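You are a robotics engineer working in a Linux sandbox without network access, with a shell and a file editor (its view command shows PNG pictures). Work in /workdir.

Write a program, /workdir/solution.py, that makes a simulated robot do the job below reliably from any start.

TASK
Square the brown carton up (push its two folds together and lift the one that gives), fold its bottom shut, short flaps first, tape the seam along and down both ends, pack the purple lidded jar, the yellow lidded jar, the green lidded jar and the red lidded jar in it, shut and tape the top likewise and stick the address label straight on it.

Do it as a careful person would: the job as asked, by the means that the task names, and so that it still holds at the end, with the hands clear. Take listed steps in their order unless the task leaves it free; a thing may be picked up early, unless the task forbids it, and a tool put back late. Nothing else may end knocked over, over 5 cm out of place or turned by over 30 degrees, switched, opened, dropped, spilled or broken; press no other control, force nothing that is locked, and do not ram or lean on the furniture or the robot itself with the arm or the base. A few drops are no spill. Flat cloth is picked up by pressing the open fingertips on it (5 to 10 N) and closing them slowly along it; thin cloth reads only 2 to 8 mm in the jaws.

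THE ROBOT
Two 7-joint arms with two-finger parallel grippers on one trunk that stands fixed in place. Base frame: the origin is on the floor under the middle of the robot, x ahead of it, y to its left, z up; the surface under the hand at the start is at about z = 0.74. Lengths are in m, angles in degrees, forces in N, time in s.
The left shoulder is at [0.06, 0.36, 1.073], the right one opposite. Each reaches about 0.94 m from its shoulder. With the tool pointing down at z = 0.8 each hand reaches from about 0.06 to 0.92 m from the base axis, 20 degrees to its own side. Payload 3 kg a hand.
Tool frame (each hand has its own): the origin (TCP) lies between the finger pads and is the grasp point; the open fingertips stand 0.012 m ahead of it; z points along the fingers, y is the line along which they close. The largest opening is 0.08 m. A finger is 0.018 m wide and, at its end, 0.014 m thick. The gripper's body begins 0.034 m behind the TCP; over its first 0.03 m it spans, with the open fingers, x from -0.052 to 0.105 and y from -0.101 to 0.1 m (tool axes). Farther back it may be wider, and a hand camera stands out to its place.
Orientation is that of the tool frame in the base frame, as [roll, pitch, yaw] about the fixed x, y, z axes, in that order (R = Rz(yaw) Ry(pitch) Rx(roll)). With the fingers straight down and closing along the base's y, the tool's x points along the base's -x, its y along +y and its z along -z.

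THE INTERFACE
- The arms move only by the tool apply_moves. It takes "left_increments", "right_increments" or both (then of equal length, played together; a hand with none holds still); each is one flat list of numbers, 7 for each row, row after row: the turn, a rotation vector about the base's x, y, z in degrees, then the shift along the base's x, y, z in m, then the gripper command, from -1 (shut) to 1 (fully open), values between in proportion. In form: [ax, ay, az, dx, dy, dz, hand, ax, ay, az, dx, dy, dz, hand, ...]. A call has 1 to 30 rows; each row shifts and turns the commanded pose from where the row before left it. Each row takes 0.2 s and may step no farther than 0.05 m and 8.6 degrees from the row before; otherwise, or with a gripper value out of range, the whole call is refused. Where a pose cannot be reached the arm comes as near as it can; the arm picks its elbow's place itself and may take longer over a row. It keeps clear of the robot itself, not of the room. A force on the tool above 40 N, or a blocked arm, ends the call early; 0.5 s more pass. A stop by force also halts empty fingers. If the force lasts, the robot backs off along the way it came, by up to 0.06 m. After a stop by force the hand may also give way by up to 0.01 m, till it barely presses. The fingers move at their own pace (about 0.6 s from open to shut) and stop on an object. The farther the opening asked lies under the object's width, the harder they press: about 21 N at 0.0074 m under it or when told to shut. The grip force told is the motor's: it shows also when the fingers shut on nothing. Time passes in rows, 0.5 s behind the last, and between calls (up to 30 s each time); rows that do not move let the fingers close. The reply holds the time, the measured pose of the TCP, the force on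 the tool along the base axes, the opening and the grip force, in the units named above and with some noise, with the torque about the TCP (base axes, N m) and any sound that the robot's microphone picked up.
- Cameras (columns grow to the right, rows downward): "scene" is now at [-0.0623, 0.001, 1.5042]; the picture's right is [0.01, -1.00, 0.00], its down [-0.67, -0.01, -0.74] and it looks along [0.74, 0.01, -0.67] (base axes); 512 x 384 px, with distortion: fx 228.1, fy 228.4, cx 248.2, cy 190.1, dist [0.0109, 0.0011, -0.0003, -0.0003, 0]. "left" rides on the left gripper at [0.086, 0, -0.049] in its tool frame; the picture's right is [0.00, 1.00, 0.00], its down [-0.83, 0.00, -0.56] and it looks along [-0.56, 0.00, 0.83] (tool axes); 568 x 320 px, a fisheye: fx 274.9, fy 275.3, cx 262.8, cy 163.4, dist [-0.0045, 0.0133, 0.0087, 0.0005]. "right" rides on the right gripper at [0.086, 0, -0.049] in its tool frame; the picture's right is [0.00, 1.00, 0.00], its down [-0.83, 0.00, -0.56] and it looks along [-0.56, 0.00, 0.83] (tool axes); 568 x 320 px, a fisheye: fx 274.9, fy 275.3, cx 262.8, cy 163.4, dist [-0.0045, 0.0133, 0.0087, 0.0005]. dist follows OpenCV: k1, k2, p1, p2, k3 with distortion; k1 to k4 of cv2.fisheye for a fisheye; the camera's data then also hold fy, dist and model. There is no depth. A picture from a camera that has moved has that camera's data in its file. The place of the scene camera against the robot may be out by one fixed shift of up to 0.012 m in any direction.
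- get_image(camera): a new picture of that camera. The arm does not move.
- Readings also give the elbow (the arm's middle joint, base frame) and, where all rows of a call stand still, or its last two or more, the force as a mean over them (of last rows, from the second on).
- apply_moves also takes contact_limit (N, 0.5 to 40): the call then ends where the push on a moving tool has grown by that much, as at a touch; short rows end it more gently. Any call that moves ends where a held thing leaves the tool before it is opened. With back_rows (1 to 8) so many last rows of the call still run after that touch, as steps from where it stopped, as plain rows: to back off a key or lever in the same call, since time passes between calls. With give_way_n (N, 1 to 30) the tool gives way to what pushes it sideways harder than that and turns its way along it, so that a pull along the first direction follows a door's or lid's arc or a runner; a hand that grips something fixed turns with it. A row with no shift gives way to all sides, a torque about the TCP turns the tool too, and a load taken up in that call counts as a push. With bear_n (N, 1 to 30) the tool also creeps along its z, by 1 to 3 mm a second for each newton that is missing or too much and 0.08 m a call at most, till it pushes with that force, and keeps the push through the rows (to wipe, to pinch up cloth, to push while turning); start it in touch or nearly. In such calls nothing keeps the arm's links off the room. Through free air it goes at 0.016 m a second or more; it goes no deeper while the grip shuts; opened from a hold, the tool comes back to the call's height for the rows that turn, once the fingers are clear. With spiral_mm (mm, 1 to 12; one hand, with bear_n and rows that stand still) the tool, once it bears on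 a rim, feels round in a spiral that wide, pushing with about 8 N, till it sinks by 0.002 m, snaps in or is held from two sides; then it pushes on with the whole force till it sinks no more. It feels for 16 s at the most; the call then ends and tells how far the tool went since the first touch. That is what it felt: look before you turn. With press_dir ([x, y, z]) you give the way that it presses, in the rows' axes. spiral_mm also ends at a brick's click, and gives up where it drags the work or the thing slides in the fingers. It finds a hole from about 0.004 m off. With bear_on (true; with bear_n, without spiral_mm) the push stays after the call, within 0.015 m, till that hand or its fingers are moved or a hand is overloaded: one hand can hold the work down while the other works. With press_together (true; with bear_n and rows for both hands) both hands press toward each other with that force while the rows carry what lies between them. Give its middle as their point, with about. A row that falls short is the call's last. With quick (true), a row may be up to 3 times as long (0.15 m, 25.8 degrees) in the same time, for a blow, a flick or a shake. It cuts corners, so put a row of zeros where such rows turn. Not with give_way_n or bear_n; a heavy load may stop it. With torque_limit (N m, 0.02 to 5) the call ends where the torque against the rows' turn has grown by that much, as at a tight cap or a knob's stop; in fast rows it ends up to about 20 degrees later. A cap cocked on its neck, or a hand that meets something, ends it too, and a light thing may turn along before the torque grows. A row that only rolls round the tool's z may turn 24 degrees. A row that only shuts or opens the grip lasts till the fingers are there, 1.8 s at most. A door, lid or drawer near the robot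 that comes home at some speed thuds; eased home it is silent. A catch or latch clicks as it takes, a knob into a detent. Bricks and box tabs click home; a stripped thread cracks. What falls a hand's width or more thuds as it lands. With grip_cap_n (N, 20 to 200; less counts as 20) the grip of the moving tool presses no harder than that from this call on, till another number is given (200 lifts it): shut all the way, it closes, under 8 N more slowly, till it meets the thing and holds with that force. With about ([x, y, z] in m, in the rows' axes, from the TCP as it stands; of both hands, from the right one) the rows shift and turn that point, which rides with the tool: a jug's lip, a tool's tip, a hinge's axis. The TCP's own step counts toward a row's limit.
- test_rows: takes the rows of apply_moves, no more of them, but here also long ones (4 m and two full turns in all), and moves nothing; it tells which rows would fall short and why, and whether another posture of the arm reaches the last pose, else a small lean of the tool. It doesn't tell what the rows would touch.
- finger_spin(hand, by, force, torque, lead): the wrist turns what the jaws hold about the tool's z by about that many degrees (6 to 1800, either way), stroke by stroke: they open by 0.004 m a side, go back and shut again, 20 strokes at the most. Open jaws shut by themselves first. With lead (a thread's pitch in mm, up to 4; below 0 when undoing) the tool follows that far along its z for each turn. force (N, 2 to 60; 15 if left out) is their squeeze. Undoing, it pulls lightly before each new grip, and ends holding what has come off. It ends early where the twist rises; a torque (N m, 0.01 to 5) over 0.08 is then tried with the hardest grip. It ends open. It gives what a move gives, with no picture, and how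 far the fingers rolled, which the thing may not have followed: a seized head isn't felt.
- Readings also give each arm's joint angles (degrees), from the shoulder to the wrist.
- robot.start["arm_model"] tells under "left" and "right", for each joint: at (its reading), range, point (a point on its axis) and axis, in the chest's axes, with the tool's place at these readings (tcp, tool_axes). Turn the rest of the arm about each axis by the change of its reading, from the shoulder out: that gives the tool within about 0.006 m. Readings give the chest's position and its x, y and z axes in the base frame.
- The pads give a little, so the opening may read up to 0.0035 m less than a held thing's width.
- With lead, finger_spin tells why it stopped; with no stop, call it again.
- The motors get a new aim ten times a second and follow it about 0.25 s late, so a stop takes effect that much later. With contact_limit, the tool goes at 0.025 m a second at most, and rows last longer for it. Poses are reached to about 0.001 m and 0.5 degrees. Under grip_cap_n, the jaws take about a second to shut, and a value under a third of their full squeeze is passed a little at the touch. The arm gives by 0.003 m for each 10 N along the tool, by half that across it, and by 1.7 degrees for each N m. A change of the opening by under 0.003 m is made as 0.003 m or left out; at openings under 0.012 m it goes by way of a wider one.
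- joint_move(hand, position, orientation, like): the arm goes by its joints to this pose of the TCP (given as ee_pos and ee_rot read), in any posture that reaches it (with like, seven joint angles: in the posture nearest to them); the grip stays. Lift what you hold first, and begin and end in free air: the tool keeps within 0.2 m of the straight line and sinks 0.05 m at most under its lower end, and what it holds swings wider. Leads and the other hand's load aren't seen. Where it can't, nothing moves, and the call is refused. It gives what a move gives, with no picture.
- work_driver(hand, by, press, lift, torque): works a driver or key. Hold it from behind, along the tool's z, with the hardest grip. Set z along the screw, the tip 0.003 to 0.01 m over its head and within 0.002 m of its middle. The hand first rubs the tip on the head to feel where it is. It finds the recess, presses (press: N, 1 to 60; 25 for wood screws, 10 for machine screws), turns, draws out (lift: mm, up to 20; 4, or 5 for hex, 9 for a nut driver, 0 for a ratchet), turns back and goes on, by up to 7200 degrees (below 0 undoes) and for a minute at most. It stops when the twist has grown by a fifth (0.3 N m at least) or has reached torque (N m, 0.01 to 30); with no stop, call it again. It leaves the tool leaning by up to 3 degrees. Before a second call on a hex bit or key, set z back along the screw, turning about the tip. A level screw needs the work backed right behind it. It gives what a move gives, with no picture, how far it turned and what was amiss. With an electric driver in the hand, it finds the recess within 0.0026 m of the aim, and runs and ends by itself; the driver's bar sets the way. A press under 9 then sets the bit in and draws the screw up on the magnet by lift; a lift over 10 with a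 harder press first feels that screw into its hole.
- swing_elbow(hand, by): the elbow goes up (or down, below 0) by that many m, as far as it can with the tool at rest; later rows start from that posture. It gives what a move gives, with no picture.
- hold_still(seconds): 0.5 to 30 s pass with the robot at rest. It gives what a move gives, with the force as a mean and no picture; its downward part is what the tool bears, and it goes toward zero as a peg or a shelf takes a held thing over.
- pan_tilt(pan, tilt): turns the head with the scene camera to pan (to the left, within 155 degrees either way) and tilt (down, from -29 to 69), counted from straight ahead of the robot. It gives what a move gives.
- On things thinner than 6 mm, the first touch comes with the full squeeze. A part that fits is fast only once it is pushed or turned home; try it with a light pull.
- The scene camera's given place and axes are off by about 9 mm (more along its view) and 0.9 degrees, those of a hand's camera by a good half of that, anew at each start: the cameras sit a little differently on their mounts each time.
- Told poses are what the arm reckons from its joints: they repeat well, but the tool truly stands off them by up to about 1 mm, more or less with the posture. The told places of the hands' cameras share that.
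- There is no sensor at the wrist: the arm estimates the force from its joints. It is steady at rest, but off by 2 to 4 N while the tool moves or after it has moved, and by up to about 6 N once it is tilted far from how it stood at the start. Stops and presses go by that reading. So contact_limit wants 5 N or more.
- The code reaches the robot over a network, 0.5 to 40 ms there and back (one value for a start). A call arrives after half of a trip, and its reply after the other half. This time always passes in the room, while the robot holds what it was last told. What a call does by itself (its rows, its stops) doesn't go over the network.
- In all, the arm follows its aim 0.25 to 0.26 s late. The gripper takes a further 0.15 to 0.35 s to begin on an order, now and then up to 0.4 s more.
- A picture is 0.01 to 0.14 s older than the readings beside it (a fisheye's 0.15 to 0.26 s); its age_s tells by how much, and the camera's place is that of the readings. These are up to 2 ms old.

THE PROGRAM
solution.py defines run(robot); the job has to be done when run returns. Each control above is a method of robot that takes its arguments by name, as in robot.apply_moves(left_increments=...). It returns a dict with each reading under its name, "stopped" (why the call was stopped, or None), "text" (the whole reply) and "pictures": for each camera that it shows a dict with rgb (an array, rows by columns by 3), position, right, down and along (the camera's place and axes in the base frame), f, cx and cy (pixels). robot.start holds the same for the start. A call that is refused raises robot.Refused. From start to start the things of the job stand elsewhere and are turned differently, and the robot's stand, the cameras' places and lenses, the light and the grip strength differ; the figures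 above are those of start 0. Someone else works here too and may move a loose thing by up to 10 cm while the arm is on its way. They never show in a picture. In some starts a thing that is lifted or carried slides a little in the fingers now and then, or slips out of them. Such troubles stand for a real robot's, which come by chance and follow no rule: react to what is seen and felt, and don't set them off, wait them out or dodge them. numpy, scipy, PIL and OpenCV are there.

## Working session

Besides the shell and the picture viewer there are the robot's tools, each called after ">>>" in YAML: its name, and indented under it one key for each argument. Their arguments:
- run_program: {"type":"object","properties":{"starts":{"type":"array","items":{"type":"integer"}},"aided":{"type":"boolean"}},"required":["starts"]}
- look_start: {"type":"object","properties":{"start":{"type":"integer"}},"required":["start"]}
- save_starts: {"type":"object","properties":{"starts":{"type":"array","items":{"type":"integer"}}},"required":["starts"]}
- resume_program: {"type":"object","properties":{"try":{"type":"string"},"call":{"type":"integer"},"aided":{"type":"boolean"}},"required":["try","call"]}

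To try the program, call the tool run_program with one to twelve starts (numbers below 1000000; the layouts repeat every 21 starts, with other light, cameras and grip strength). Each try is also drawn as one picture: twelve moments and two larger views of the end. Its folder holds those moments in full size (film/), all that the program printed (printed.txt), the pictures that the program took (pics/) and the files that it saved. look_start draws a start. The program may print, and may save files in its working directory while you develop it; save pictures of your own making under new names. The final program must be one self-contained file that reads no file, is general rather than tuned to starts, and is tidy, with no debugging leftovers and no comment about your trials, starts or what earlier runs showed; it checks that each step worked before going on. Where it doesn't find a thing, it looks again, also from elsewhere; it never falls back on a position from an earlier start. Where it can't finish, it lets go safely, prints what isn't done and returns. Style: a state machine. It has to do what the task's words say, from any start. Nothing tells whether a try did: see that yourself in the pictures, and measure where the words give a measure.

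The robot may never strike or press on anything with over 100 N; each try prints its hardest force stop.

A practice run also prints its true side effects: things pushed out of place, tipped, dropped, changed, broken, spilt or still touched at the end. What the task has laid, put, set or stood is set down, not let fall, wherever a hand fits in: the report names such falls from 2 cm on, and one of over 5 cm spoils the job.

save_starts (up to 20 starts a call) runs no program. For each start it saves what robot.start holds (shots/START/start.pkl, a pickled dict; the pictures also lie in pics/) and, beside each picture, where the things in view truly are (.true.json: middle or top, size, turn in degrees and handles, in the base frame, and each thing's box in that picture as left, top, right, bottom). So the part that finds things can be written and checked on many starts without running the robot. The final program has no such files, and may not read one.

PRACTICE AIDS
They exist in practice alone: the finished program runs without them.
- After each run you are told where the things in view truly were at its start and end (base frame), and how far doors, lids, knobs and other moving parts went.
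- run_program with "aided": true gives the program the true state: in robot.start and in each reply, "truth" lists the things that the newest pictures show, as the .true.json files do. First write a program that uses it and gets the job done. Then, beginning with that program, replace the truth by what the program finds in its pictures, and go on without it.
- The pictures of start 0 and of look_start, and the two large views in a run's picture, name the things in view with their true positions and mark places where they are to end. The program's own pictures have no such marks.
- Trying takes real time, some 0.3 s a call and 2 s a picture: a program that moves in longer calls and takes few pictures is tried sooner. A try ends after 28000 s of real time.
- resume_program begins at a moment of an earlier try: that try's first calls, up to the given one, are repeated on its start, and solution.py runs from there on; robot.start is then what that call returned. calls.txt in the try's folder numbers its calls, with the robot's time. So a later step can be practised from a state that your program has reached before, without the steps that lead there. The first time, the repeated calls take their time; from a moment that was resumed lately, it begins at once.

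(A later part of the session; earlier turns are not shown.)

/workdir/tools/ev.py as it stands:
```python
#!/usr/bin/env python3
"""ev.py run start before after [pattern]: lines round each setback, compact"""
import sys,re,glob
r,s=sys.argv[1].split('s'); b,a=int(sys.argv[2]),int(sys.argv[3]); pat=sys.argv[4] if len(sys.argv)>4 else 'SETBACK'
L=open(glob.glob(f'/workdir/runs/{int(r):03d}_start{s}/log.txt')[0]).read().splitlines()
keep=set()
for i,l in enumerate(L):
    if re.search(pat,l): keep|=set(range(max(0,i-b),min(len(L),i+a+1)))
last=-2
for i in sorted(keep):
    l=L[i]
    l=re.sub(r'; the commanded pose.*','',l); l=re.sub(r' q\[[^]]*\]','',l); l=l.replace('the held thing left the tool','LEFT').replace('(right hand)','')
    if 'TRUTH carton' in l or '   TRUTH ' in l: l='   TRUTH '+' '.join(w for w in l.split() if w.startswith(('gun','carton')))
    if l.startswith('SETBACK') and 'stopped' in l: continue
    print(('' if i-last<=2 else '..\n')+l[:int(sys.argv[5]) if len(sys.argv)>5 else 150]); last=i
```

>>> run_program:
  starts: [72,73,74,75,76,77,78,79,80,81,82,83]
  aided: true

```text
start 72: the program ran to its end; ended at 965 s after 515 calls; force stops 0; side effects: none; picture: runs/093_start72/film.png
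truly, at the start (base frame, m): brown carton middle [0.727, 0.029, 0.742], turned -88.0 degrees; purple lidded jar middle [0.76, 0.312, 0.782], turned -96.0 degrees; brown carton inside top [0.683, 0.028, 0.813], turned -88.0 degrees; yellow lidded jar middle [0.763, 0.222, 0.782], turned -78.0 degrees; green lidded jar middle [0.846, 0.315, 0.782], turned -83.0 degrees; red lidded jar middle [0.849, 0.225, 0.782], turned -100.0 degrees; address label middle [0.818, -0.289, 0.815], turned -99.0 degrees; brown carton right bottom flap middle [0.651, -0.139, 0.744], turned to -0.0 degrees (shut 90.0, open 0.0); brown carton back bottom flap middle [0.646, -0.114, 0.751], turned to 0.0 degrees (shut 90.0, open 0.0); brown carton back wall middle [0.732, -0.111, 0.751], turned to 178.0 degrees (shut 90.0, open 0.0); label feeder middle [0.844, -0.293, 0.777], turned -99.0 degrees; red tape gun middle [0.745, -0.425, 0.769], turned 10.0 degrees; brown carton back top flap middle [0.819, -0.108, 0.751], turned to 0.0 degrees (shut 90.0, open 0.0); brown carton front bottom flap middle [0.641, 0.026, 0.742], turned to 0.0 degrees (shut 90.0, open 0.0); brown carton left bottom flap middle [0.644, 0.051, 0.748], turned to 0.0 degrees (shut 90.0, open 0.0); brown carton left wall middle [0.726, 0.054, 0.748], turned to 2.0 degrees (shut 90.0, open 0.0)
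truly, at the end (base frame, m): brown carton middle [0.635, -0.108, 0.792], turned 172.0 degrees; address label middle [0.639, -0.065, 0.845], turned -97.0 degrees; brown carton front top flap middle [0.64, -0.072, 0.843], turned to 90.3 degrees (shut 90.0, open 0.0); brown carton right top flap middle [0.581, -0.027, 0.839], turned to 89.9 degrees (shut 90.0, open 0.0); brown carton right wall middle [0.546, -0.023, 0.792], turned to 87.6 degrees (shut 90.0, open 0.0); brown carton left top flap middle [0.702, -0.046, 0.839], turned to 89.9 degrees (shut 90.0, open 0.0); brown carton back top flap middle [0.644, 0.0, 0.843], turned to 90.2 degrees (shut 90.0, open 0.0); brown carton back wall middle [0.649, 0.035, 0.792], turned to 92.4 degrees (shut 90.0, open 0.0); red tape gun middle [0.749, -0.426, 0.769], turned 9.0 degrees; brown carton left wall middle [0.738, -0.049, 0.792], turned to 87.6 degrees (shut 90.0, open 0.0); parcel board middle [0.804, 0.269, 0.745], turned -88.0 degrees; label feeder middle [0.844, -0.293, 0.777], turned -99.0 degrees
truly, parts that move: brown carton right bottom flap turns from 90 (shut) to 0 (open) degrees: -0 at the start, -0 to 100.7 on the way, 89.7 at the end; brown carton back bottom flap turns from 90 (shut) to 0 (open) degrees: 0 at the start, -88.5 to 90.5 on the way, 90 at the end; brown carton back wall turns from 90 (shut) to 0 (open) degrees: 178 at the start, 46.9 to 178 on the way, 92.4 at the end; brown carton back top flap turns from 90 (shut) to 0 (open) degrees: 0 at the start, -118.1 to 90.5 on the way, 90.2 at the end; brown carton front bottom flap turns from 90 (shut) to 0 (open) degrees: 0 at the start, -88.7 to 90.3 on the way, 90 at the end; brown carton left bottom flap turns from 90 (shut) to 0 (open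) degrees: 0 at the start, 0 to 104.7 on the way, 89.7 at the end; brown carton left wall turns from 90 (shut) to 0 (open) degrees: 2 at the start, 2 to 89.4 on the way, 87.6 at the end; brown carton left top flap turns from 90 (shut) to 0 (open) degrees: 0 at the start, -103.4 to 102.7 on the way, 89.9 at the end

start 73: the program ran to its end; ended at 938 s after 501 calls; force stops 0; side effects: none; picture: runs/093_start73/film.png
truly, at the start (base frame, m): purple lidded jar middle [0.772, 0.286, 0.782], turned -100.0 degrees; brown carton inside top [0.67, 0.018, 0.813], turned -111.0 degrees; yellow lidded jar middle [0.769, 0.196, 0.782], turned -82.0 degrees; green lidded jar middle [0.858, 0.283, 0.782], turned -87.0 degrees; red lidded jar middle [0.855, 0.193, 0.782], turned -104.0 degrees; address label middle [0.852, -0.276, 0.815], turned -87.0 degrees; brown carton back wall middle [0.662, -0.128, 0.751], turned to 178.0 degrees (shut 90.0, open 0.0); brown carton back top flap middle [0.743, -0.159, 0.751], turned to 0.0 degrees (shut 90.0, open 0.0); brown carton right bottom flap middle [0.576, -0.123, 0.744], turned to -0.0 degrees (shut 90.0, open 0.0); brown carton back bottom flap middle [0.581, -0.098, 0.751], turned to 0.0 degrees (shut 90.0, open 0.0); brown carton left bottom flap middle [0.644, 0.055, 0.748], turned to 0.0 degrees (shut 90.0, open 0.0); label feeder middle [0.878, -0.274, 0.777], turned -87.0 degrees; red tape gun middle [0.746, -0.448, 0.769], turned 20.0 degrees; brown carton front bottom flap middle [0.631, 0.033, 0.742], turned to 0.0 degrees (shut 90.0, open 0.0); brown carton front top flap middle [0.792, -0.029, 0.742], turned to 0.0 degrees (shut 90.0, open 0.0); brown carton left wall middle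 [0.721, 0.026, 0.748], turned to 2.0 degrees (shut 90.0, open 0.0)
truly, at the end (base frame, m): brown carton middle [0.636, -0.108, 0.792], turned 172.0 degrees; address label middle [0.64, -0.064, 0.845], turned -98.0 degrees; brown carton front top flap middle [0.642, -0.072, 0.843], turned to 90.3 degrees (shut 90.0, open 0.0); brown carton right top flap middle [0.584, -0.026, 0.839], turned to 89.9 degrees (shut 90.0, open 0.0); brown carton right wall middle [0.548, -0.022, 0.792], turned to 87.5 degrees (shut 90.0, open 0.0); brown carton left top flap middle [0.704, -0.047, 0.839], turned to 89.9 degrees (shut 90.0, open 0.0); brown carton back top flap middle [0.646, 0.0, 0.843], turned to 90.2 degrees (shut 90.0, open 0.0); brown carton back wall middle [0.652, 0.035, 0.792], turned to 92.5 degrees (shut 90.0, open 0.0); red tape gun middle [0.75, -0.447, 0.769], turned 19.0 degrees; brown carton left wall middle [0.74, -0.05, 0.792], turned to 87.5 degrees (shut 90.0, open 0.0); parcel board middle [0.813, 0.24, 0.745], turned -92.0 degrees
truly, parts that move: brown carton back wall turns from 90 (shut) to 0 (open) degrees: 178 at the start, 46.8 to 178 on the way, 92.5 at the end; brown carton back top flap turns from 90 (shut) to 0 (open) degrees: 0 at the start, -117.3 to 90.3 on the way, 90.2 at the end; brown carton right bottom flap turns from 90 (shut) to 0 (open) degrees: -0 at the start, -0 to 100.9 on the way, 89.7 at the end; brown carton back bottom flap turns from 90 (shut) to 0 (open) degrees: 0 at the start, -87.5 to 90.3 on the way, 90 at the end; brown carton left bottom flap turns from 90 (shut) to 0 (open) degrees: 0 at the start, 0 to 102.1 on the way, 89.7 at the end; brown carton front bottom flap turns from 90 (shut) to 0 (open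) degrees: 0 at the start, -88.6 to 90.3 on the way, 90 at the end; brown carton front top flap turns from 90 (shut) to 0 (open) degrees: 0 at the start, -118.5 to 90.3 on the way, 90.3 at the end; brown carton left wall turns from 90 (shut) to 0 (open) degrees: 2 at the start, 2 to 89.6 on the way, 87.5 at the end

start 74: the program ran to its end; ended at 933 s after 502 calls; force stops 0; side effects: none; picture: runs/093_start74/film.png
truly, at the start (base frame, m): brown carton middle [0.742, 0.018, 0.742], turned -88.0 degrees; purple lidded jar middle [0.761, 0.285, 0.782], turned -100.0 degrees; brown carton inside top [0.697, 0.016, 0.813], turned -88.0 degrees; yellow lidded jar middle [0.757, 0.195, 0.782], turned -82.0 degrees; green lidded jar middle [0.846, 0.282, 0.782], turned -87.0 degrees; red lidded jar middle [0.843, 0.192, 0.782], turned -104.0 degrees; address label middle [0.822, -0.276, 0.815], turned -92.0 degrees; brown carton back bottom flap middle [0.661, -0.125, 0.751], turned to 0.0 degrees (shut 90.0, open 0.0); brown carton back wall middle [0.747, -0.122, 0.751], turned to 178.0 degrees (shut 90.0, open 0.0); label feeder middle [0.848, -0.277, 0.777], turned -92.0 degrees; brown carton back top flap middle [0.834, -0.118, 0.751], turned to 0.0 degrees (shut 90.0, open 0.0); brown carton front bottom flap middle [0.655, 0.014, 0.742], turned to 0.0 degrees (shut 90.0, open 0.0); brown carton left bottom flap middle [0.658, 0.04, 0.748], turned to 0.0 degrees (shut 90.0, open 0.0); brown carton left wall middle [0.741, 0.043, 0.748], turned to 2.0 degrees (shut 90.0, open 0.0); brown carton front top flap middle [0.828, 0.022, 0.742], turned to 0.0 degrees (shut 90.0, open 0.0); red tape gun middle [0.756, -0.464, 0.769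], turned 3.0 degrees
truly, at the end (base frame, m): brown carton middle [0.632, -0.108, 0.792], turned 171.0 degrees; address label middle [0.635, -0.065, 0.845], turned -99.0 degrees; brown carton front top flap middle [0.638, -0.073, 0.843], turned to 90.3 degrees (shut 90.0, open 0.0); brown carton right top flap middle [0.58, -0.025, 0.839], turned to 89.9 degrees (shut 90.0, open 0.0); brown carton right wall middle [0.545, -0.021, 0.792], turned to 87.4 degrees (shut 90.0, open 0.0); brown carton left top flap middle [0.701, -0.048, 0.839], turned to 89.9 degrees (shut 90.0, open 0.0); brown carton back top flap middle [0.643, -0.001, 0.843], turned to 90.2 degrees (shut 90.0, open 0.0); brown carton back wall middle [0.649, 0.034, 0.792], turned to 92.6 degrees (shut 90.0, open 0.0); brown carton left wall middle [0.736, -0.052, 0.792], turned to 87.4 degrees (shut 90.0, open 0.0); parcel board middle [0.802, 0.238, 0.745], turned -92.0 degrees; red tape gun middle [0.766, -0.464, 0.769], turned 2.0 degrees; label feeder middle [0.848, -0.277, 0.777], turned -92.0 degrees
truly, parts that move: brown carton back bottom flap turns from 90 (shut) to 0 (open) degrees: 0 at the start, -88.6 to 90.6 on the way, 90 at the end; brown carton back wall turns from 90 (shut) to 0 (open) degrees: 178 at the start, 47.1 to 178 on the way, 92.6 at the end; brown carton back top flap turns from 90 (shut) to 0 (open) degrees: 0 at the start, -117.9 to 90.5 on the way, 90.2 at the end; brown carton front bottom flap turns from 90 (shut) to 0 (open) degrees: 0 at the start, -89.8 to 90.3 on the way, 90 at the end; brown carton left bottom flap turns from 90 (shut) to 0 (open) degrees: 0 at the start, 0 to 102.1 on the way, 89.7 at the end; brown carton left wall turns from 90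 (shut) to 0 (open) degrees: 2 at the start, 2 to 89.2 on the way, 87.4 at the end; brown carton front top flap turns from 90 (shut) to 0 (open) degrees: 0 at the start, -119.5 to 90.3 on the way, 90.3 at the end; brown carton right bottom flap turns from 90 (shut) to 0 (open) degrees: -0 at the start, -0 to 102.4 on the way, 89.7 at the end

start 75: the program ran to its end; ended at 1109 s after 597 calls; force stops 0; side effects: none; picture: runs/093_start75/film.png
truly, at the start (base frame, m): purple lidded jar middle [0.78, 0.314, 0.782], turned -116.0 degrees; brown carton inside top [0.691, 0.008, 0.813], turned -91.0 degrees; yellow lidded jar middle [0.752, 0.229, 0.782], turned -98.0 degrees; green lidded jar middle [0.862, 0.288, 0.782], turned -103.0 degrees; red lidded jar middle [0.834, 0.202, 0.782], turned -120.0 degrees; address label middle [0.84, -0.289, 0.815], turned -95.0 degrees; brown carton back bottom flap middle [0.646, -0.131, 0.751], turned to 0.0 degrees (shut 90.0, open 0.0); brown carton back wall middle [0.733, -0.132, 0.751], turned to 178.0 degrees (shut 90.0, open 0.0); brown carton front bottom flap middle [0.649, 0.009, 0.742], turned to 0.0 degrees (shut 90.0, open 0.0); brown carton left bottom flap middle [0.654, 0.034, 0.748], turned to 0.0 degrees (shut 90.0, open 0.0); brown carton back top flap middle [0.819, -0.134, 0.751], turned to 0.0 degrees (shut 90.0, open 0.0); brown carton left wall middle [0.736, 0.033, 0.748], turned to 2.0 degrees (shut 90.0, open 0.0); red tape gun middle [0.745, -0.425, 0.769], turned 10.0 degrees; label feeder middle [0.866, -0.291, 0.777], turned -95.0 degrees; brown carton front top flap middle [0.822, 0.006, 0.742], turned to 0.0 degrees (shut 90.0, open 0.0); brown carton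 left top flap middle [0.818, 0.031, 0.748], turned to 0.0 degrees (shut 90.0, open 0.0)
truly, at the end (base frame, m): brown carton middle [0.628, -0.108, 0.792], turned 172.0 degrees; address label middle [0.63, -0.063, 0.845], turned -98.0 degrees; brown carton front top flap middle [0.633, -0.073, 0.843], turned to 90.3 degrees (shut 90.0, open 0.0); brown carton right top flap middle [0.575, -0.027, 0.839], turned to 89.9 degrees (shut 90.0, open 0.0); brown carton right wall middle [0.54, -0.023, 0.792], turned to 88.2 degrees (shut 90.0, open 0.0); brown carton left top flap middle [0.696, -0.046, 0.839], turned to 89.9 degrees (shut 90.0, open 0.0); brown carton back top flap middle [0.639, -0.001, 0.843], turned to 90.2 degrees (shut 90.0, open 0.0); brown carton back wall middle [0.644, 0.035, 0.792], turned to 91.8 degrees (shut 90.0, open 0.0); red tape gun middle [0.749, -0.428, 0.769], turned 10.0 degrees; brown carton left wall middle [0.732, -0.05, 0.792], turned to 88.2 degrees (shut 90.0, open 0.0); parcel board middle [0.807, 0.258, 0.745], turned -108.0 degrees
truly, parts that move: brown carton back bottom flap turns from 90 (shut) to 0 (open) degrees: 0 at the start, -88.7 to 90.6 on the way, 90 at the end; brown carton back wall turns from 90 (shut) to 0 (open) degrees: 178 at the start, 47.3 to 178 on the way, 91.8 at the end; brown carton front bottom flap turns from 90 (shut) to 0 (open) degrees: 0 at the start, -90.4 to 90.3 on the way, 90 at the end; brown carton left bottom flap turns from 90 (shut) to 0 (open) degrees: 0 at the start, 0 to 103.4 on the way, 89.7 at the end; brown carton back top flap turns from 90 (shut) to 0 (open) degrees: 0 at the start, -118 to 90.6 on the way, 90.2 at the end; brown carton left wall turns from 90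 (shut) to 0 (open) degrees: 2 at the start, 2 to 89.4 on the way, 88.2 at the end; brown carton front top flap turns from 90 (shut) to 0 (open) degrees: 0 at the start, -119.8 to 90.3 on the way, 90.3 at the end; brown carton left top flap turns from 90 (shut) to 0 (open) degrees: 0 at the start, -103.2 to 102.1 on the way, 89.9 at the end
Setback in take_jar: stopped in row 5 (left hand): the held thing left the tool; the commanded pose is now the measured one
Setback in take_gun: stopped in row 7 (right hand): the held thing left the tool; the commanded pose is now the measured one

start 76: the program ran to its end; ended at 1560 s after 874 calls; force stops 0; side effects: jam label is still touched; picture: runs/093_start76/film.png
truly, at the start (base frame, m): purple lidded jar middle [0.766, 0.316, 0.782], turned -115.0 degrees; brown carton inside top [0.68, 0.014, 0.813], turned -101.0 degrees; yellow lidded jar middle [0.739, 0.23, 0.782], turned -97.0 degrees; green lidded jar middle [0.848, 0.29, 0.782], turned -102.0 degrees; red lidded jar middle [0.821, 0.204, 0.782], turned -119.0 degrees; address label middle [0.834, -0.292, 0.815], turned -90.0 degrees; brown carton back bottom flap middle [0.613, -0.116, 0.751], turned to 0.0 degrees (shut 90.0, open 0.0); brown carton right bottom flap middle [0.612, -0.141, 0.744], turned to -0.0 degrees (shut 90.0, open 0.0); brown carton back wall middle [0.698, -0.132, 0.751], turned to 178.0 degrees (shut 90.0, open 0.0); brown carton front bottom flap middle [0.639, 0.022, 0.742], turned to 0.0 degrees (shut 90.0, open 0.0); brown carton left bottom flap middle [0.648, 0.045, 0.748], turned to 0.0 degrees (shut 90.0, open 0.0); brown carton back top flap middle [0.782, -0.148, 0.751], turned to 0.0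 degrees (shut 90.0, open 0.0); brown carton left wall middle [0.729, 0.03, 0.748], turned to 2.0 degrees (shut 90.0, open 0.0); brown carton front top flap middle [0.809, -0.011, 0.742], turned to 0.0 degrees (shut 90.0, open 0.0); brown carton left top flap middle [0.81, 0.015, 0.748], turned to 0.0 degrees (shut 90.0, open 0.0); label feeder middle [0.86, -0.292, 0.777], turned -90.0 degrees
truly, at the end (base frame, m): brown carton middle [0.627, -0.105, 0.792], turned 175.0 degrees; address label middle [0.509, -0.259, 0.99], turned 158.0 degrees; brown carton front top flap middle [0.63, -0.07, 0.843], turned to 90.3 degrees (shut 90.0, open 0.0); brown carton right top flap middle [0.572, -0.029, 0.839], turned to 90.0 degrees (shut 90.0, open 0.0); brown carton right wall middle [0.536, -0.026, 0.792], turned to 89.7 degrees (shut 90.0, open 0.0); brown carton left top flap middle [0.693, -0.039, 0.839], turned to 90.0 degrees (shut 90.0, open 0.0); brown carton back top flap middle [0.635, 0.002, 0.843], turned to 90.3 degrees (shut 90.0, open 0.0); brown carton back wall middle [0.638, 0.038, 0.792], turned to 90.3 degrees (shut 90.0, open 0.0); red tape gun middle [0.745, -0.426, 0.769], turned 10.0 degrees; parcel board middle [0.793, 0.26, 0.745], turned -107.0 degrees; brown carton left wall middle [0.729, -0.042, 0.792], turned to 89.7 degrees (shut 90.0, open 0.0); label feeder middle [0.86, -0.292, 0.777], turned -90.0 degrees
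truly, parts that move: brown carton back bottom flap turns from 90 (shut) to 0 (open) degrees: 0 at the start, -88.5 to 90.7 on the way, 90 at the end; brown carton right bottom flap turns from 90 (shut) to 0 (open) degrees: -0 at the start, -0 to 100.7 on the way, 89.7 at the end; brown carton back wall turns from 90 (shut) to 0 (open) degrees: 178 at the start, 46.5 to 178 on the way, 90.3 at the end; brown carton front bottom flap turns from 90 (shut) to 0 (open) degrees: 0 at the start, -89 to 90.3 on the way, 90 at the end; brown carton left bottom flap turns from 90 (shut) to 0 (open) degrees: 0 at the start, 0 to 104 on the way, 89.7 at the end; brown carton back top flap turns from 90 (shut) to 0 (open) degrees: 0 at the start, -118.3 to 90.6 on the way, 90.3 at the end; brown carton left wall turns from 90 (shut) to 0 (open) degrees: 2 at the start, 2 to 90.1 on the way, 89.7 at the end; brown carton front top flap turns from 90 (shut) to 0 (open) degrees: 0 at the start, -119.7 to 90.3 on the way, 90.3 at the end
Setback in carry_gun: the tape gun has slid in the fingers
Setback in take_gun: stopped in row 6 (right hand): the held thing left the tool; the commanded pose is now the measured one
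Setback in carry_gun: the tape gun has slid in the fingers
Setback in carry_gun: the tape gun has slid in the fingers
Setback in fetch_label: the label is not between the fingers
Setback in fetch_label: the label is no longer where it was
Setback in fetch_label: the label is no longer where it was
Setback in fetch_label: the label is no longer where it was
Setback in fetch_label: the label is no longer where it was
Setback in fetch_label: the label is no longer where it was
Not done: sticking the label on straight

start 77: the program ran to its end; ended at 937 s after 502 calls; force stops 0; side effects: none; picture: runs/093_start77/film.png
truly, at the start (base frame, m): brown carton middle [0.728, 0.019, 0.742], turned -101.0 degrees; purple lidded jar middle [0.762, 0.29, 0.782], turned -98.0 degrees; brown carton inside top [0.684, 0.028, 0.813], turned -101.0 degrees; yellow lidded jar middle [0.762, 0.2, 0.782], turned -80.0 degrees; green lidded jar middle [0.848, 0.29, 0.782], turned -85.0 degrees; red lidded jar middle [0.848, 0.2, 0.782], turned -102.0 degrees; address label middle [0.85, -0.278, 0.815], turned -96.0 degrees; brown carton back wall middle [0.7, -0.118, 0.751], turned to 178.0 degrees (shut 90.0, open 0.0); brown carton back bottom flap middle [0.615, -0.101, 0.751], turned to 0.0 degrees (shut 90.0, open 0.0); brown carton back top flap middle [0.784, -0.136, 0.751], turned to 0.0 degrees (shut 90.0, open 0.0); brown carton front bottom flap middle [0.643, 0.036, 0.742], turned to 0.0 degrees (shut 90.0, open 0.0); brown carton left wall middle [0.733, 0.043, 0.748], turned to 2.0 degrees (shut 90.0, open 0.0); brown carton left bottom flap middle [0.652, 0.06, 0.748], turned to 0.0 degrees (shut 90.0, open 0.0); brown carton front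 top flap middle [0.812, 0.001, 0.742], turned to 0.0 degrees (shut 90.0, open 0.0); parcel board middle [0.805, 0.245, 0.745], turned -90.0 degrees; brown carton left top flap middle [0.813, 0.027, 0.748], turned to 0.0 degrees (shut 90.0, open 0.0)
truly, at the end (base frame, m): brown carton middle [0.629, -0.108, 0.792], turned 170.0 degrees; address label middle [0.633, -0.065, 0.845], turned -100.0 degrees; brown carton front top flap middle [0.635, -0.073, 0.843], turned to 90.3 degrees (shut 90.0, open 0.0); brown carton right top flap middle [0.578, -0.025, 0.839], turned to 89.9 degrees (shut 90.0, open 0.0); brown carton right wall middle [0.543, -0.02, 0.792], turned to 87.4 degrees (shut 90.0, open 0.0); brown carton left top flap middle [0.698, -0.049, 0.839], turned to 89.9 degrees (shut 90.0, open 0.0); brown carton back top flap middle [0.642, -0.001, 0.843], turned to 90.2 degrees (shut 90.0, open 0.0); brown carton back wall middle [0.648, 0.034, 0.792], turned to 92.6 degrees (shut 90.0, open 0.0); brown carton left wall middle [0.734, -0.053, 0.792], turned to 87.4 degrees (shut 90.0, open 0.0); red tape gun middle [0.764, -0.443, 0.769], turned -6.0 degrees; parcel board middle [0.805, 0.245, 0.745], turned -90.0 degrees
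truly, parts that move: brown carton back wall turns from 90 (shut) to 0 (open) degrees: 178 at the start, 46.9 to 178 on the way, 92.6 at the end; brown carton back bottom flap turns from 90 (shut) to 0 (open) degrees: 0 at the start, -88.5 to 90.3 on the way, 90 at the end; brown carton back top flap turns from 90 (shut) to 0 (open) degrees: 0 at the start, -118.4 to 90.4 on the way, 90.2 at the end; brown carton front bottom flap turns from 90 (shut) to 0 (open) degrees: 0 at the start, -89.2 to 90.3 on the way, 90 at the end; brown carton left wall turns from 90 (shut) to 0 (open) degrees: 2 at the start, 2 to 90 on the way, 87.4 at the end; brown carton left bottom flap turns from 90 (shut) to 0 (open) degrees: 0 at the start, 0 to 103.3 on the way, 89.7 at the end; brown carton front top flap turns from 90 (shut) to 0 (open) degrees: 0 at the start, -117.8 to 90.3 on the way, 90.3 at the end; brown carton left top flap turns from 90 (shut) to 0 (open) degrees: 0 at the start, -100.7 to 100.2 on the way, 89.9 at the end

start 78: the program ran to its end; ended at 928 s after 501 calls; force stops 0; side effects: none; picture: runs/093_start78/film.png
truly, at the start (base frame, m): brown carton middle [0.723, 0.021, 0.742], turned -97.0 degrees; purple lidded jar middle [0.756, 0.284, 0.782], turned -88.0 degrees; brown carton inside top [0.678, 0.027, 0.813], turned -97.0 degrees; yellow lidded jar middle [0.772, 0.195, 0.782], turned -70.0 degrees; green lidded jar middle [0.84, 0.3, 0.782], turned -75.0 degrees; red lidded jar middle [0.857, 0.211, 0.782], turned -92.0 degrees; address label middle [0.852, -0.296, 0.815], turned -89.0 degrees; brown carton back bottom flap middle [0.619, -0.106, 0.751], turned to 0.0 degrees (shut 90.0, open 0.0); brown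 carton back wall middle [0.704, -0.117, 0.751], turned to 178.0 degrees (shut 90.0, open 0.0); brown carton left bottom flap middle [0.644, 0.057, 0.748], turned to 0.0 degrees (shut 90.0, open 0.0); brown carton back top flap middle [0.79, -0.129, 0.751], turned to 0.0 degrees (shut 90.0, open 0.0); parcel board middle [0.806, 0.248, 0.745], turned -80.0 degrees; brown carton front bottom flap middle [0.637, 0.033, 0.742], turned to 0.0 degrees (shut 90.0, open 0.0); brown carton left wall middle [0.726, 0.046, 0.748], turned to 2.0 degrees (shut 90.0, open 0.0); label feeder middle [0.878, -0.295, 0.777], turned -89.0 degrees; red tape gun middle [0.753, -0.443, 0.769], turned 0.0 degrees
truly, at the end (base frame, m): brown carton middle [0.63, -0.11, 0.792], turned 172.0 degrees; address label middle [0.632, -0.065, 0.845], turned -98.0 degrees; brown carton front top flap middle [0.635, -0.074, 0.843], turned to 90.3 degrees (shut 90.0, open 0.0); brown carton right top flap middle [0.577, -0.028, 0.839], turned to 89.9 degrees (shut 90.0, open 0.0); brown carton right wall middle [0.541, -0.024, 0.792], turned to 87.4 degrees (shut 90.0, open 0.0); brown carton left top flap middle [0.698, -0.048, 0.839], turned to 89.9 degrees (shut 90.0, open 0.0); brown carton back top flap middle [0.639, -0.002, 0.843], turned to 90.2 degrees (shut 90.0, open 0.0); brown carton back wall middle [0.644, 0.033, 0.792], turned to 92.6 degrees (shut 90.0, open 0.0); red tape gun middle [0.758, -0.444, 0.769], turned -1.0 degrees; brown carton left wall middle [0.733, -0.052, 0.792], turned to 87.4 degrees (shut 90.0, open 0.0); parcel board middle [0.806, 0.248, 0.745], turned -80.0 degrees
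truly, parts that move: brown carton back bottom flap turns from 90 (shut) to 0 (open) degrees: 0 at the start, -89.5 to 90.6 on the way, 90 at the end; brown carton back wall turns from 90 (shut) to 0 (open) degrees: 178 at the start, 46.7 to 178 on the way, 92.6 at the end; brown carton left bottom flap turns from 90 (shut) to 0 (open) degrees: 0 at the start, 0 to 104.3 on the way, 89.7 at the end; brown carton back top flap turns from 90 (shut) to 0 (open) degrees: 0 at the start, -119.2 to 90.5 on the way, 90.2 at the end; brown carton front bottom flap turns from 90 (shut) to 0 (open) degrees: 0 at the start, -90.2 to 90.3 on the way, 90 at the end; brown carton left wall turns from 90 (shut) to 0 (open) degrees: 2 at the start, 2 to 89.6 on the way, 87.4 at the end; brown carton right bottom flap turns from 90 (shut) to 0 (open) degrees: -0 at the start, -0 to 103.7 on the way, 89.7 at the end; brown carton right wall turns from 90 (shut) to 0 (open) degrees: 2 at the start, 2 to 133.3 on the way, 87.4 at the end

start 79: the program ran to its end; ended at 928 s after 500 calls; force stops 0; side effects: none; picture: runs/093_start79/film.png
truly, at the start (base frame, m): brown carton middle [0.716, 0.044, 0.742], turned -108.0 degrees; purple lidded jar middle [0.767, 0.31, 0.782], turned -100.0 degrees; brown carton inside top [0.674, 0.057, 0.813], turned -108.0 degrees; yellow lidded jar middle [0.764, 0.22, 0.782], turned -82.0 degrees; green lidded jar middle [0.853, 0.307, 0.782], turned -87.0 degrees; red lidded jar middle [0.85, 0.217, 0.782], turned -104.0 degrees; address label middle [0.832, -0.296, 0.815], turned -81.0 degrees; brown carton right bottom flap middle [0.588, -0.088, 0.744], turned to -0.0 degrees (shut 90.0, open 0.0); brown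 carton back bottom flap middle [0.591, -0.063, 0.751], turned to 0.0 degrees (shut 90.0, open 0.0); brown carton back wall middle [0.674, -0.09, 0.751], turned to 178.0 degrees (shut 90.0, open 0.0); brown carton back top flap middle [0.756, -0.116, 0.751], turned to 0.0 degrees (shut 90.0, open 0.0); brown carton front bottom flap middle [0.634, 0.07, 0.742], turned to 0.0 degrees (shut 90.0, open 0.0); brown carton left bottom flap middle [0.645, 0.093, 0.748], turned to 0.0 degrees (shut 90.0, open 0.0); brown carton left wall middle [0.724, 0.068, 0.748], turned to 2.0 degrees (shut 90.0, open 0.0); brown carton front top flap middle [0.798, 0.018, 0.742], turned to 0.0 degrees (shut 90.0, open 0.0); brown carton left top flap middle [0.802, 0.043, 0.748], turned to 0.0 degrees (shut 90.0, open 0.0)
truly, at the end (base frame, m): brown carton middle [0.637, -0.107, 0.792], turned 172.0 degrees; address label middle [0.64, -0.063, 0.845], turned -97.0 degrees; brown carton front top flap middle [0.642, -0.071, 0.843], turned to 90.3 degrees (shut 90.0, open 0.0); brown carton right top flap middle [0.584, -0.026, 0.839], turned to 89.9 degrees (shut 90.0, open 0.0); brown carton right wall middle [0.548, -0.022, 0.792], turned to 87.8 degrees (shut 90.0, open 0.0); brown carton left top flap middle [0.705, -0.044, 0.839], turned to 89.9 degrees (shut 90.0, open 0.0); brown carton back top flap middle [0.646, 0.001, 0.843], turned to 90.2 degrees (shut 90.0, open 0.0); brown carton back wall middle [0.651, 0.036, 0.792], turned to 92.2 degrees (shut 90.0, open 0.0); brown carton left wall middle [0.74, -0.048, 0.792], turned to 87.8 degrees (shut 90.0, open 0.0); parcel board middle [0.809, 0.264, 0.745], turned -92.0 degrees; red tape gun middle [0.764, -0.473, 0.769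], turned 6.0 degrees
truly, parts that move: brown carton right bottom flap turns from 90 (shut) to 0 (open) degrees: -0 at the start, -0 to 101.7 on the way, 89.7 at the end; brown carton back bottom flap turns from 90 (shut) to 0 (open) degrees: 0 at the start, -88.7 to 90.6 on the way, 90 at the end; brown carton back wall turns from 90 (shut) to 0 (open) degrees: 178 at the start, 47.3 to 178 on the way, 92.2 at the end; brown carton back top flap turns from 90 (shut) to 0 (open) degrees: 0 at the start, -118.1 to 90.5 on the way, 90.2 at the end; brown carton front bottom flap turns from 90 (shut) to 0 (open) degrees: 0 at the start, -89.3 to 90.3 on the way, 90 at the end; brown carton left bottom flap turns from 90 (shut) to 0 (open) degrees: 0 at the start, 0 to 103.6 on the way, 89.7 at the end; brown carton left wall turns from 90 (shut) to 0 (open) degrees: 2 at the start, 2 to 88.9 on the way, 87.8 at the end; brown carton front top flap turns from 90 (shut) to 0 (open) degrees: 0 at the start, -118.6 to 90.3 on the way, 90.3 at the end

start 80: the program ran to its end; ended at 940 s after 509 calls; force stops 0; side effects: none; picture: runs/093_start80/film.png
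truly, at the start (base frame, m): purple lidded jar middle [0.757, 0.291, 0.782], turned -97.0 degrees; brown carton inside top [0.696, 0.009, 0.813], turned -104.0 degrees; yellow lidded jar middle [0.759, 0.201, 0.782], turned -79.0 degrees; green lidded jar middle [0.843, 0.293, 0.782], turned -84.0 degrees; red lidded jar middle [0.844, 0.203, 0.782], turned -101.0 degrees; address label middle [0.843, -0.29, 0.815], turned -88.0 degrees; brown carton back bottom flap middle [0.623, -0.117, 0.751], turned to 0.0 degrees (shut 90.0, open 0.0); brown carton back wall middle [0.707, -0.138, 0.751], turned to 178.0 degrees (shut 90.0, open 0.0); brown carton back top flap middle [0.791, -0.158, 0.751], turned to 0.0 degrees (shut 90.0, open 0.0); brown carton front bottom flap middle [0.656, 0.019, 0.742], turned to 0.0 degrees (shut 90.0, open 0.0); brown carton left bottom flap middle [0.665, 0.042, 0.748], turned to 0.0 degrees (shut 90.0, open 0.0); label feeder middle [0.869, -0.289, 0.777], turned -88.0 degrees; red tape gun middle [0.751, -0.452, 0.769], turned 2.0 degrees; brown carton left wall middle [0.745, 0.023, 0.748], turned to 2.0 degrees (shut 90.0, open 0.0); parcel board middle [0.801, 0.247, 0.745], turned -89.0 degrees; brown carton front top flap middle [0.823, -0.022, 0.742], turned to 0.0 degrees (shut 90.0, open 0.0)
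truly, at the end (base frame, m): brown carton middle [0.632, -0.107, 0.792], turned 171.0 degrees; address label middle [0.635, -0.064, 0.845], turned -99.0 degrees; brown carton front top flap middle [0.638, -0.072, 0.843], turned to 90.3 degrees (shut 90.0, open 0.0); brown carton right top flap middle [0.58, -0.025, 0.839], turned to 89.9 degrees (shut 90.0, open 0.0); brown carton right wall middle [0.544, -0.021, 0.792], turned to 87.5 degrees (shut 90.0, open 0.0); brown carton left top flap middle [0.7, -0.047, 0.839], turned to 89.9 degrees (shut 90.0, open 0.0); brown carton back top flap middle [0.643, 0.0, 0.843], turned to 90.2 degrees (shut 90.0, open 0.0); brown carton back wall middle [0.648, 0.035, 0.792], turned to 92.5 degrees (shut 90.0, open 0.0); red tape gun middle [0.757, -0.456, 0.769], turned 2.0 degrees; brown carton left wall middle [0.736, -0.051, 0.792], turned to 87.5 degrees (shut 90.0, open 0.0); parcel board middle [0.801, 0.247, 0.745], turned -89.0 degrees
truly, parts that move: brown carton back bottom flap turns from 90 (shut) to 0 (open) degrees: 0 at the start, -88.2 to 90.3 on the way, 90 at the end; brown carton back wall turns from 90 (shut) to 0 (open) degrees: 178 at the start, 46.9 to 178 on the way, 92.5 at the end; brown carton back top flap turns from 90 (shut) to 0 (open) degrees: 0 at the start, -119.4 to 90.5 on the way, 90.2 at the end; brown carton front bottom flap turns from 90 (shut) to 0 (open) degrees: 0 at the start, -89 to 90.3 on the way, 90 at the end; brown carton left bottom flap turns from 90 (shut) to 0 (open) degrees: 0 at the start, 0 to 102.8 on the way, 89.7 at the end; brown carton left wall turns from 90 (shut) to 0 (open) degrees: 2 at the start, 2 to 89.3 on the way, 87.5 at the end; brown carton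 front top flap turns from 90 (shut) to 0 (open) degrees: 0 at the start, -119.1 to 90.3 on the way, 90.3 at the end; brown carton right bottom flap turns from 90 (shut) to 0 (open) degrees: -0 at the start, -0 to 100.6 on the way, 89.7 at the end

start 81: the program ran to its end; ended at 937 s after 500 calls; force stops 0; side effects: none; picture: runs/093_start81/film.png
truly, at the start (base frame, m): brown carton middle [0.729, 0.015, 0.742], turned -96.0 degrees; purple lidded jar middle [0.762, 0.29, 0.782], turned -98.0 degrees; brown carton inside top [0.685, 0.02, 0.813], turned -96.0 degrees; yellow lidded jar middle [0.762, 0.2, 0.782], turned -80.0 degrees; green lidded jar middle [0.848, 0.29, 0.782], turned -85.0 degrees; red lidded jar middle [0.848, 0.2, 0.782], turned -102.0 degrees; address label middle [0.841, -0.3, 0.815], turned -84.0 degrees; brown carton back bottom flap middle [0.63, -0.115, 0.751], turned to 0.0 degrees (shut 90.0, open 0.0); brown carton back wall middle [0.716, -0.124, 0.751], turned to 178.0 degrees (shut 90.0, open 0.0); brown carton front bottom flap middle [0.644, 0.024, 0.742], turned to 0.0 degrees (shut 90.0, open 0.0); brown carton left bottom flap middle [0.65, 0.049, 0.748], turned to 0.0 degrees (shut 90.0, open 0.0); brown carton left wall middle [0.732, 0.04, 0.748], turned to 2.0 degrees (shut 90.0, open 0.0); brown carton back top flap middle [0.801, -0.132, 0.751], turned to 0.0 degrees (shut 90.0, open 0.0); parcel board middle [0.805, 0.245, 0.745], turned -90.0 degrees; brown carton front top flap middle [0.815, 0.007, 0.742], turned to 0.0 degrees (shut 90.0, open 0.0); brown carton left top flap middle [0.814, 0.032, 0.748], turned to 0.0 degrees (shut 90.0, open 0.0)
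truly, at the end (base frame, m): brown carton middle [0.634, -0.11, 0.792], turned 172.0 degrees; address label middle [0.637, -0.067, 0.845], turned -98.0 degrees; brown carton front top flap middle [0.639, -0.075, 0.843], turned to 90.3 degrees (shut 90.0, open 0.0); brown carton right top flap middle [0.581, -0.029, 0.839], turned to 89.9 degrees (shut 90.0, open 0.0); brown carton right wall middle [0.545, -0.026, 0.792], turned to 87.7 degrees (shut 90.0, open 0.0); brown carton left top flap middle [0.701, -0.048, 0.839], turned to 89.9 degrees (shut 90.0, open 0.0); brown carton back top flap middle [0.643, -0.003, 0.843], turned to 90.2 degrees (shut 90.0, open 0.0); brown carton back wall middle [0.648, 0.033, 0.792], turned to 92.3 degrees (shut 90.0, open 0.0); red tape gun middle [0.753, -0.42, 0.769], turned 9.0 degrees; brown carton left wall middle [0.737, -0.052, 0.792], turned to 87.7 degrees (shut 90.0, open 0.0); parcel board middle [0.805, 0.245, 0.745], turned -90.0 degrees
truly, parts that move: brown carton back bottom flap turns from 90 (shut) to 0 (open) degrees: 0 at the start, -88.4 to 90.5 on the way, 90 at the end; brown carton back wall turns from 90 (shut) to 0 (open) degrees: 178 at the start, 47.1 to 178 on the way, 92.3 at the end; brown carton front bottom flap turns from 90 (shut) to 0 (open) degrees: 0 at the start, -88.7 to 90.3 on the way, 90 at the end; brown carton left bottom flap turns from 90 (shut) to 0 (open) degrees: 0 at the start, 0 to 104.8 on the way, 89.7 at the end; brown carton left wall turns from 90 (shut) to 0 (open) degrees: 2 at the start, 2 to 89.2 on the way, 87.7 at the end; brown carton back top flap turns from 90 (shut) to 0 (open) degrees: 0 at the start, -118.5 to 90.6 on the way, 90.2 at the end; brown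 carton front top flap turns from 90 (shut) to 0 (open) degrees: 0 at the start, -118.5 to 90.3 on the way, 90.3 at the end; brown carton left top flap turns from 90 (shut) to 0 (open) degrees: 0 at the start, -101.2 to 102.1 on the way, 89.9 at the end

start 82: the program ran to its end; ended at 925 s after 503 calls; force stops 0; side effects: none; picture: runs/093_start82/film.png
truly, at the start (base frame, m): brown carton middle [0.75, 0.02, 0.742], turned -90.0 degrees; purple lidded jar middle [0.762, 0.29, 0.782], turned -98.0 degrees; brown carton inside top [0.705, 0.02, 0.813], turned -90.0 degrees; yellow lidded jar middle [0.762, 0.2, 0.782], turned -80.0 degrees; green lidded jar middle [0.848, 0.29, 0.782], turned -85.0 degrees; red lidded jar middle [0.848, 0.2, 0.782], turned -102.0 degrees; address label middle [0.859, -0.31, 0.815], turned -90.0 degrees; brown carton back bottom flap middle [0.664, -0.12, 0.751], turned to 0.0 degrees (shut 90.0, open 0.0); brown carton right bottom flap middle [0.668, -0.145, 0.744], turned to -0.0 degrees (shut 90.0, open 0.0); brown carton back wall middle [0.75, -0.12, 0.751], turned to 178.0 degrees (shut 90.0, open 0.0); brown carton front bottom flap middle [0.664, 0.02, 0.742], turned to 0.0 degrees (shut 90.0, open 0.0); brown carton left bottom flap middle [0.668, 0.045, 0.748], turned to 0.0 degrees (shut 90.0, open 0.0); red tape gun middle [0.745, -0.425, 0.769], turned 10.0 degrees
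truly, at the end (base frame, m): brown carton middle [0.631, -0.108, 0.792], turned 171.0 degrees; address label middle [0.634, -0.063, 0.845], turned -99.0 degrees; brown carton front top flap middle [0.636, -0.073, 0.843], turned to 90.3 degrees (shut 90.0, open 0.0); brown carton right top flap middle [0.579, -0.025, 0.839], turned to 89.9 degrees (shut 90.0, open 0.0); brown carton right wall middle [0.544, -0.021, 0.792], turned to 87.5 degrees (shut 90.0, open 0.0); brown carton left top flap middle [0.699, -0.047, 0.839], turned to 89.9 degrees (shut 90.0, open 0.0); brown carton back top flap middle [0.642, 0.0, 0.843], turned to 90.2 degrees (shut 90.0, open 0.0); brown carton back wall middle [0.648, 0.035, 0.792], turned to 92.5 degrees (shut 90.0, open 0.0); red tape gun middle [0.754, -0.422, 0.769], turned 9.0 degrees; brown carton left wall middle [0.735, -0.052, 0.792], turned to 87.5 degrees (shut 90.0, open 0.0); parcel board middle [0.805, 0.245, 0.745], turned -90.0 degrees
truly, parts that move: brown carton back bottom flap turns from 90 (shut) to 0 (open) degrees: 0 at the start, -88.8 to 90.5 on the way, 90 at the end; brown carton right bottom flap turns from 90 (shut) to 0 (open) degrees: -0 at the start, -0 to 100.8 on the way, 89.7 at the end; brown carton back wall turns from 90 (shut) to 0 (open) degrees: 178 at the start, 46.4 to 178 on the way, 92.5 at the end; brown carton front bottom flap turns from 90 (shut) to 0 (open) degrees: 0 at the start, -89.1 to 90.3 on the way, 90 at the end; brown carton left bottom flap turns from 90 (shut) to 0 (open) degrees: 0 at the start, 0 to 104.2 on the way, 89.7 at the end; brown carton left wall turns from 90 (shut) to 0 (open) degrees: 2 at the start, 2 to 89.8 on the way, 87.5 at the end; brown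 carton back top flap turns from 90 (shut) to 0 (open) degrees: 0 at the start, -118.1 to 90.6 on the way, 90.2 at the end; brown carton right top flap turns from 90 (shut) to 0 (open) degrees: -0 at the start, -119.5 to 101.6 on the way, 89.9 at the end

start 83: the program ran to its end; ended at 932 s after 499 calls; force stops 0; side effects: none; picture: runs/093_start83/film.png
truly, at the start (base frame, m): brown carton middle [0.75, 0.02, 0.742], turned -90.0 degrees; purple lidded jar middle [0.762, 0.29, 0.782], turned -98.0 degrees; brown carton inside top [0.705, 0.02, 0.813], turned -90.0 degrees; yellow lidded jar middle [0.762, 0.2, 0.782], turned -80.0 degrees; green lidded jar middle [0.848, 0.29, 0.782], turned -85.0 degrees; red lidded jar middle [0.848, 0.2, 0.782], turned -102.0 degrees; address label middle [0.859, -0.31, 0.815], turned -90.0 degrees; brown carton back bottom flap middle [0.664, -0.12, 0.751], turned to 0.0 degrees (shut 90.0, open 0.0); brown carton back wall middle [0.75, -0.12, 0.751], turned to 178.0 degrees (shut 90.0, open 0.0); brown carton back top flap middle [0.836, -0.12, 0.751], turned to 0.0 degrees (shut 90.0, open 0.0); brown carton front bottom flap middle [0.664, 0.02, 0.742], turned to 0.0 degrees (shut 90.0, open 0.0); brown carton left bottom flap middle [0.668, 0.045, 0.748], turned to 0.0 degrees (shut 90.0, open 0.0); brown carton left wall middle [0.75, 0.045, 0.748], turned to 2.0 degrees (shut 90.0, open 0.0); label feeder middle [0.885, -0.31, 0.777], turned -90.0 degrees; brown carton front top flap middle [0.836, 0.02, 0.742], turned to 0.0 degrees (shut 90.0, open 0.0); red tape gun middle [0.745, -0.425, 0.769], turned 10.0 degrees
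truly, at the end (base frame, m): brown carton middle [0.635, -0.108, 0.792], turned 172.0 degrees; address label middle [0.637, -0.065, 0.845], turned -98.0 degrees; brown carton front top flap middle [0.64, -0.073, 0.843], turned to 90.3 degrees (shut 90.0, open 0.0); brown carton right top flap middle [0.582, -0.027, 0.839], turned to 89.9 degrees (shut 90.0, open 0.0); brown carton right wall middle [0.546, -0.023, 0.792], turned to 87.5 degrees (shut 90.0, open 0.0); brown carton left top flap middle [0.703, -0.046, 0.839], turned to 89.9 degrees (shut 90.0, open 0.0); brown carton back top flap middle [0.644, 0.0, 0.843], turned to 90.2 degrees (shut 90.0, open 0.0); brown carton back wall middle [0.649, 0.035, 0.792], turned to 92.5 degrees (shut 90.0, open 0.0); red tape gun middle [0.749, -0.425, 0.769], turned 10.0 degrees; brown carton left wall middle [0.738, -0.05, 0.792], turned to 87.5 degrees (shut 90.0, open 0.0); parcel board middle [0.805, 0.245, 0.745], turned -90.0 degrees
truly, parts that move: brown carton back bottom flap turns from 90 (shut) to 0 (open) degrees: 0 at the start, -88.2 to 90.5 on the way, 90 at the end; brown carton back wall turns from 90 (shut) to 0 (open) degrees: 178 at the start, 46.1 to 178 on the way, 92.5 at the end; brown carton back top flap turns from 90 (shut) to 0 (open) degrees: 0 at the start, -118.7 to 90.5 on the way, 90.2 at the end; brown carton front bottom flap turns from 90 (shut) to 0 (open) degrees: 0 at the start, -88.4 to 90.3 on the way, 90 at the end; brown carton left bottom flap turns from 90 (shut) to 0 (open) degrees: 0 at the start, 0 to 103.3 on the way, 89.7 at the end; brown carton left wall turns from 90 (shut) to 0 (open) degrees: 2 at the start, 2 to 90.1 on the way, 87.5 at the end; brown carton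 front top flap turns from 90 (shut) to 0 (open) degrees: 0 at the start, -118 to 90.3 on the way, 90.3 at the end; brown carton right bottom flap turns from 90 (shut) to 0 (open) degrees: -0 at the start, -0 to 101 on the way, 89.7 at the end
```

```bash
cd /workdir && python3 tools/ev.py 93s76 14 12 "SETBACK fetch_label the label is not" 230; grep "SETBACK fetch" -A1 runs/093_start76/log.txt | grep -o "label\[[^ ]*"; echo; for s in 72 73 74 75 77 78 79 80 81 82 83; do grep -B3 "^== lay_label" runs/093_start$s/log.txt | grep -o "|R.*" | cut -c1-60 | tr '\n' ' '; echo; done
```

```text
..
   CARTON [632,-33] yaw -4.7 skew 0.4 [90,90,90,90] score [[0.45]] ERR [-0.6,0.5,0.0]
== fetch_label (after call 737)
738 t1348 find:1099 |R [660,-291,980] F[-1.2,-0.2,-0.3] g80.0
   LABEL [833,-291] yaw 0.2 score [[0.67]] ERR [-1.3,0.9,0.2]
741 t1353 fetch_label:1828 |L [649,166,985] F[0.6,1.3,0.0] g79.6 |R [600,-330,999] F[-0.4,-0.3,-0.3] g30.4
742 t1358 fetch_label:1829 |R [721,-291,953] F[-2.3,-2.1,-1.2] g30.4
743 t1360 fetch_label:1830 |R [741,-292,894] F[-3.2,-1.7,-2.0] g30.4
   LABEL [834,-293] yaw 0.4 score [[0.75]] ERR [-0.5,-0.6,0.4]
746 t1362 fetch_label:1835 |R [746,-293,823] F[-2.6,-1.1,-1.9] g30.4
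747 t1363 fetch_label:1836 |R [782,-293,823] F[-3.5,-1.0,-1.5] g30.4
748 t1365 fetch_label:1837 |R [782,-293,823] F[-3.3,-1.1,-1.5] g16.0
749 t1367 fetch_label:1838 |R [787,-293,843] F[-2.3,-0.7,-1.5] g16.0
750 t1368 fetch_label:1839 |R [787,-293,844] F[-4.5,-1.1,-1.2] g0.0
751 t1373 fetch_label:1840 |R [751,-294,973] F[-3.8,-1.6,-1.1] g0.0
SETBACK fetch_label the label is not between the fingers
   TRUTH gun[745,-426,769]y10t0 carton[627,-105,792]y175t90
== recover (after call 754)
755 t1375 recover:1018 |L [649,166,986] F[0.5,1.2,-0.8] g79.6 |R [751,-293,973] F[-3.9,-1.5,-0.8] g0.0
756 t1376 withdraw:1035 |L [649,166,986] F[0.6,1.2,-0.7] g79.6 |R [751,-293,973] F[-4.1,-1.4,-1.0] g12.0
757 t1378 withdraw:1041 |L [649,169,1050] F[2.0,1.9,-0.4] g79.6
758 t1379 withdraw:1041 |R [721,-294,1050] F[-2.3,-1.4,-1.4] g12.0
759 t1382 withdraw:1043 |L [520,300,1050] F[1.1,1.7,-0.7] g79.6
760 t1385 withdraw:1043 |R [520,-300,1050] F[-0.4,-1.7,-0.1] g12.0
== take_stock (after call 760)
761 t1388 find:1099 |L [610,59,985] F[0.2,1.1,0.5] g79.6 |R [594,-121,985] F[-1.5,-0.4,0.0] g80.0
   CARTON [632,-34] yaw -4.5 skew 0.2 [90,90,90,90] score [[0.44]] ERR [-0.9,-0.0,0.3]
== fetch_label (after call 764)
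label[787,-292,928]y-90t53
label[763,-324,827]y-175t85
label[764,-326,828]y-173t83
label[762,-321,826]y-161t88
label[764,-327,827]y-172t81
label[765,-327,827]y-171t82

|R [772,-282,844] F[-1.4,1.3,0.8] g15.8 |R [771,-282,844] F[-3.4,1.0,1.3] g0.2 |R [736,-276,974] F[-1.4,0.5,1.8] g0.2 
|R [806,-280,843] F[0.3,-1.5,0.2] g16.3 |R [804,-279,843] F[-3.6,-0.1,0.3] g0.2 |R [769,-282,973] F[0.7,0.5,1.2] g0.2 
|R [776,-274,843] F[-2.6,-0.6,-2.5] g16.2 |R [775,-274,843] F[-5.9,-0.5,-1.8] g0.4 |R [739,-273,974] F[-2.4,-0.9,-2.1] g0.4 
|R [794,-285,843] F[0.8,-0.5,0.1] g16.2 |R [794,-285,843] F[-1.7,-1.1,-0.4] g0.3 |R [758,-282,973] F[2.7,-0.4,0.0] g0.3 
|R [804,-272,843] F[-1.9,0.4,0.7] g16.3 |R [803,-272,843] F[-4.6,-0.1,0.6] g0.3 |R [768,-268,973] F[-2.8,-0.4,0.8] g0.3 
|R [806,-296,842] F[-0.4,0.2,-0.7] g16.1 |R [804,-296,843] F[-3.0,-0.3,-0.8] g0.3 |R [768,-297,973] F[-0.3,0.9,-1.8] g0.3 
|R [787,-304,843] F[-1.0,-0.1,0.3] g16.2 |R [786,-305,843] F[-4.1,-0.7,0.1] g0.2 |R [751,-309,974] F[-2.5,0.4,0.9] g0.2 
|R [797,-292,843] F[-0.3,0.6,-1.3] g15.5 |R [796,-293,843] F[-3.7,0.5,-1.0] g0.4 |R [761,-294,973] F[-0.1,0.8,-0.7] g0.4 
|R [795,-305,843] F[0.0,-1.9,-0.9] g16.0 |R [794,-304,843] F[-3.4,-1.4,-0.3] g0.3 |R [759,-309,973] F[0.3,-0.2,-0.6] g0.3 
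|R [812,-310,843] F[-1.4,-0.3,-0.5] g15.5 |R [811,-309,843] F[-3.6,-0.6,-1.3] g0.3 |R [775,-309,972] F[-2.1,0.1,-0.4] g0.3 
|R [814,-310,843] F[0.6,0.7,-0.3] g15.8 |R [812,-310,843] F[-1.2,-0.2,-1.1] g0.4 |R [777,-310,973] F[1.7,-0.6,-1.0] g0.4 
```

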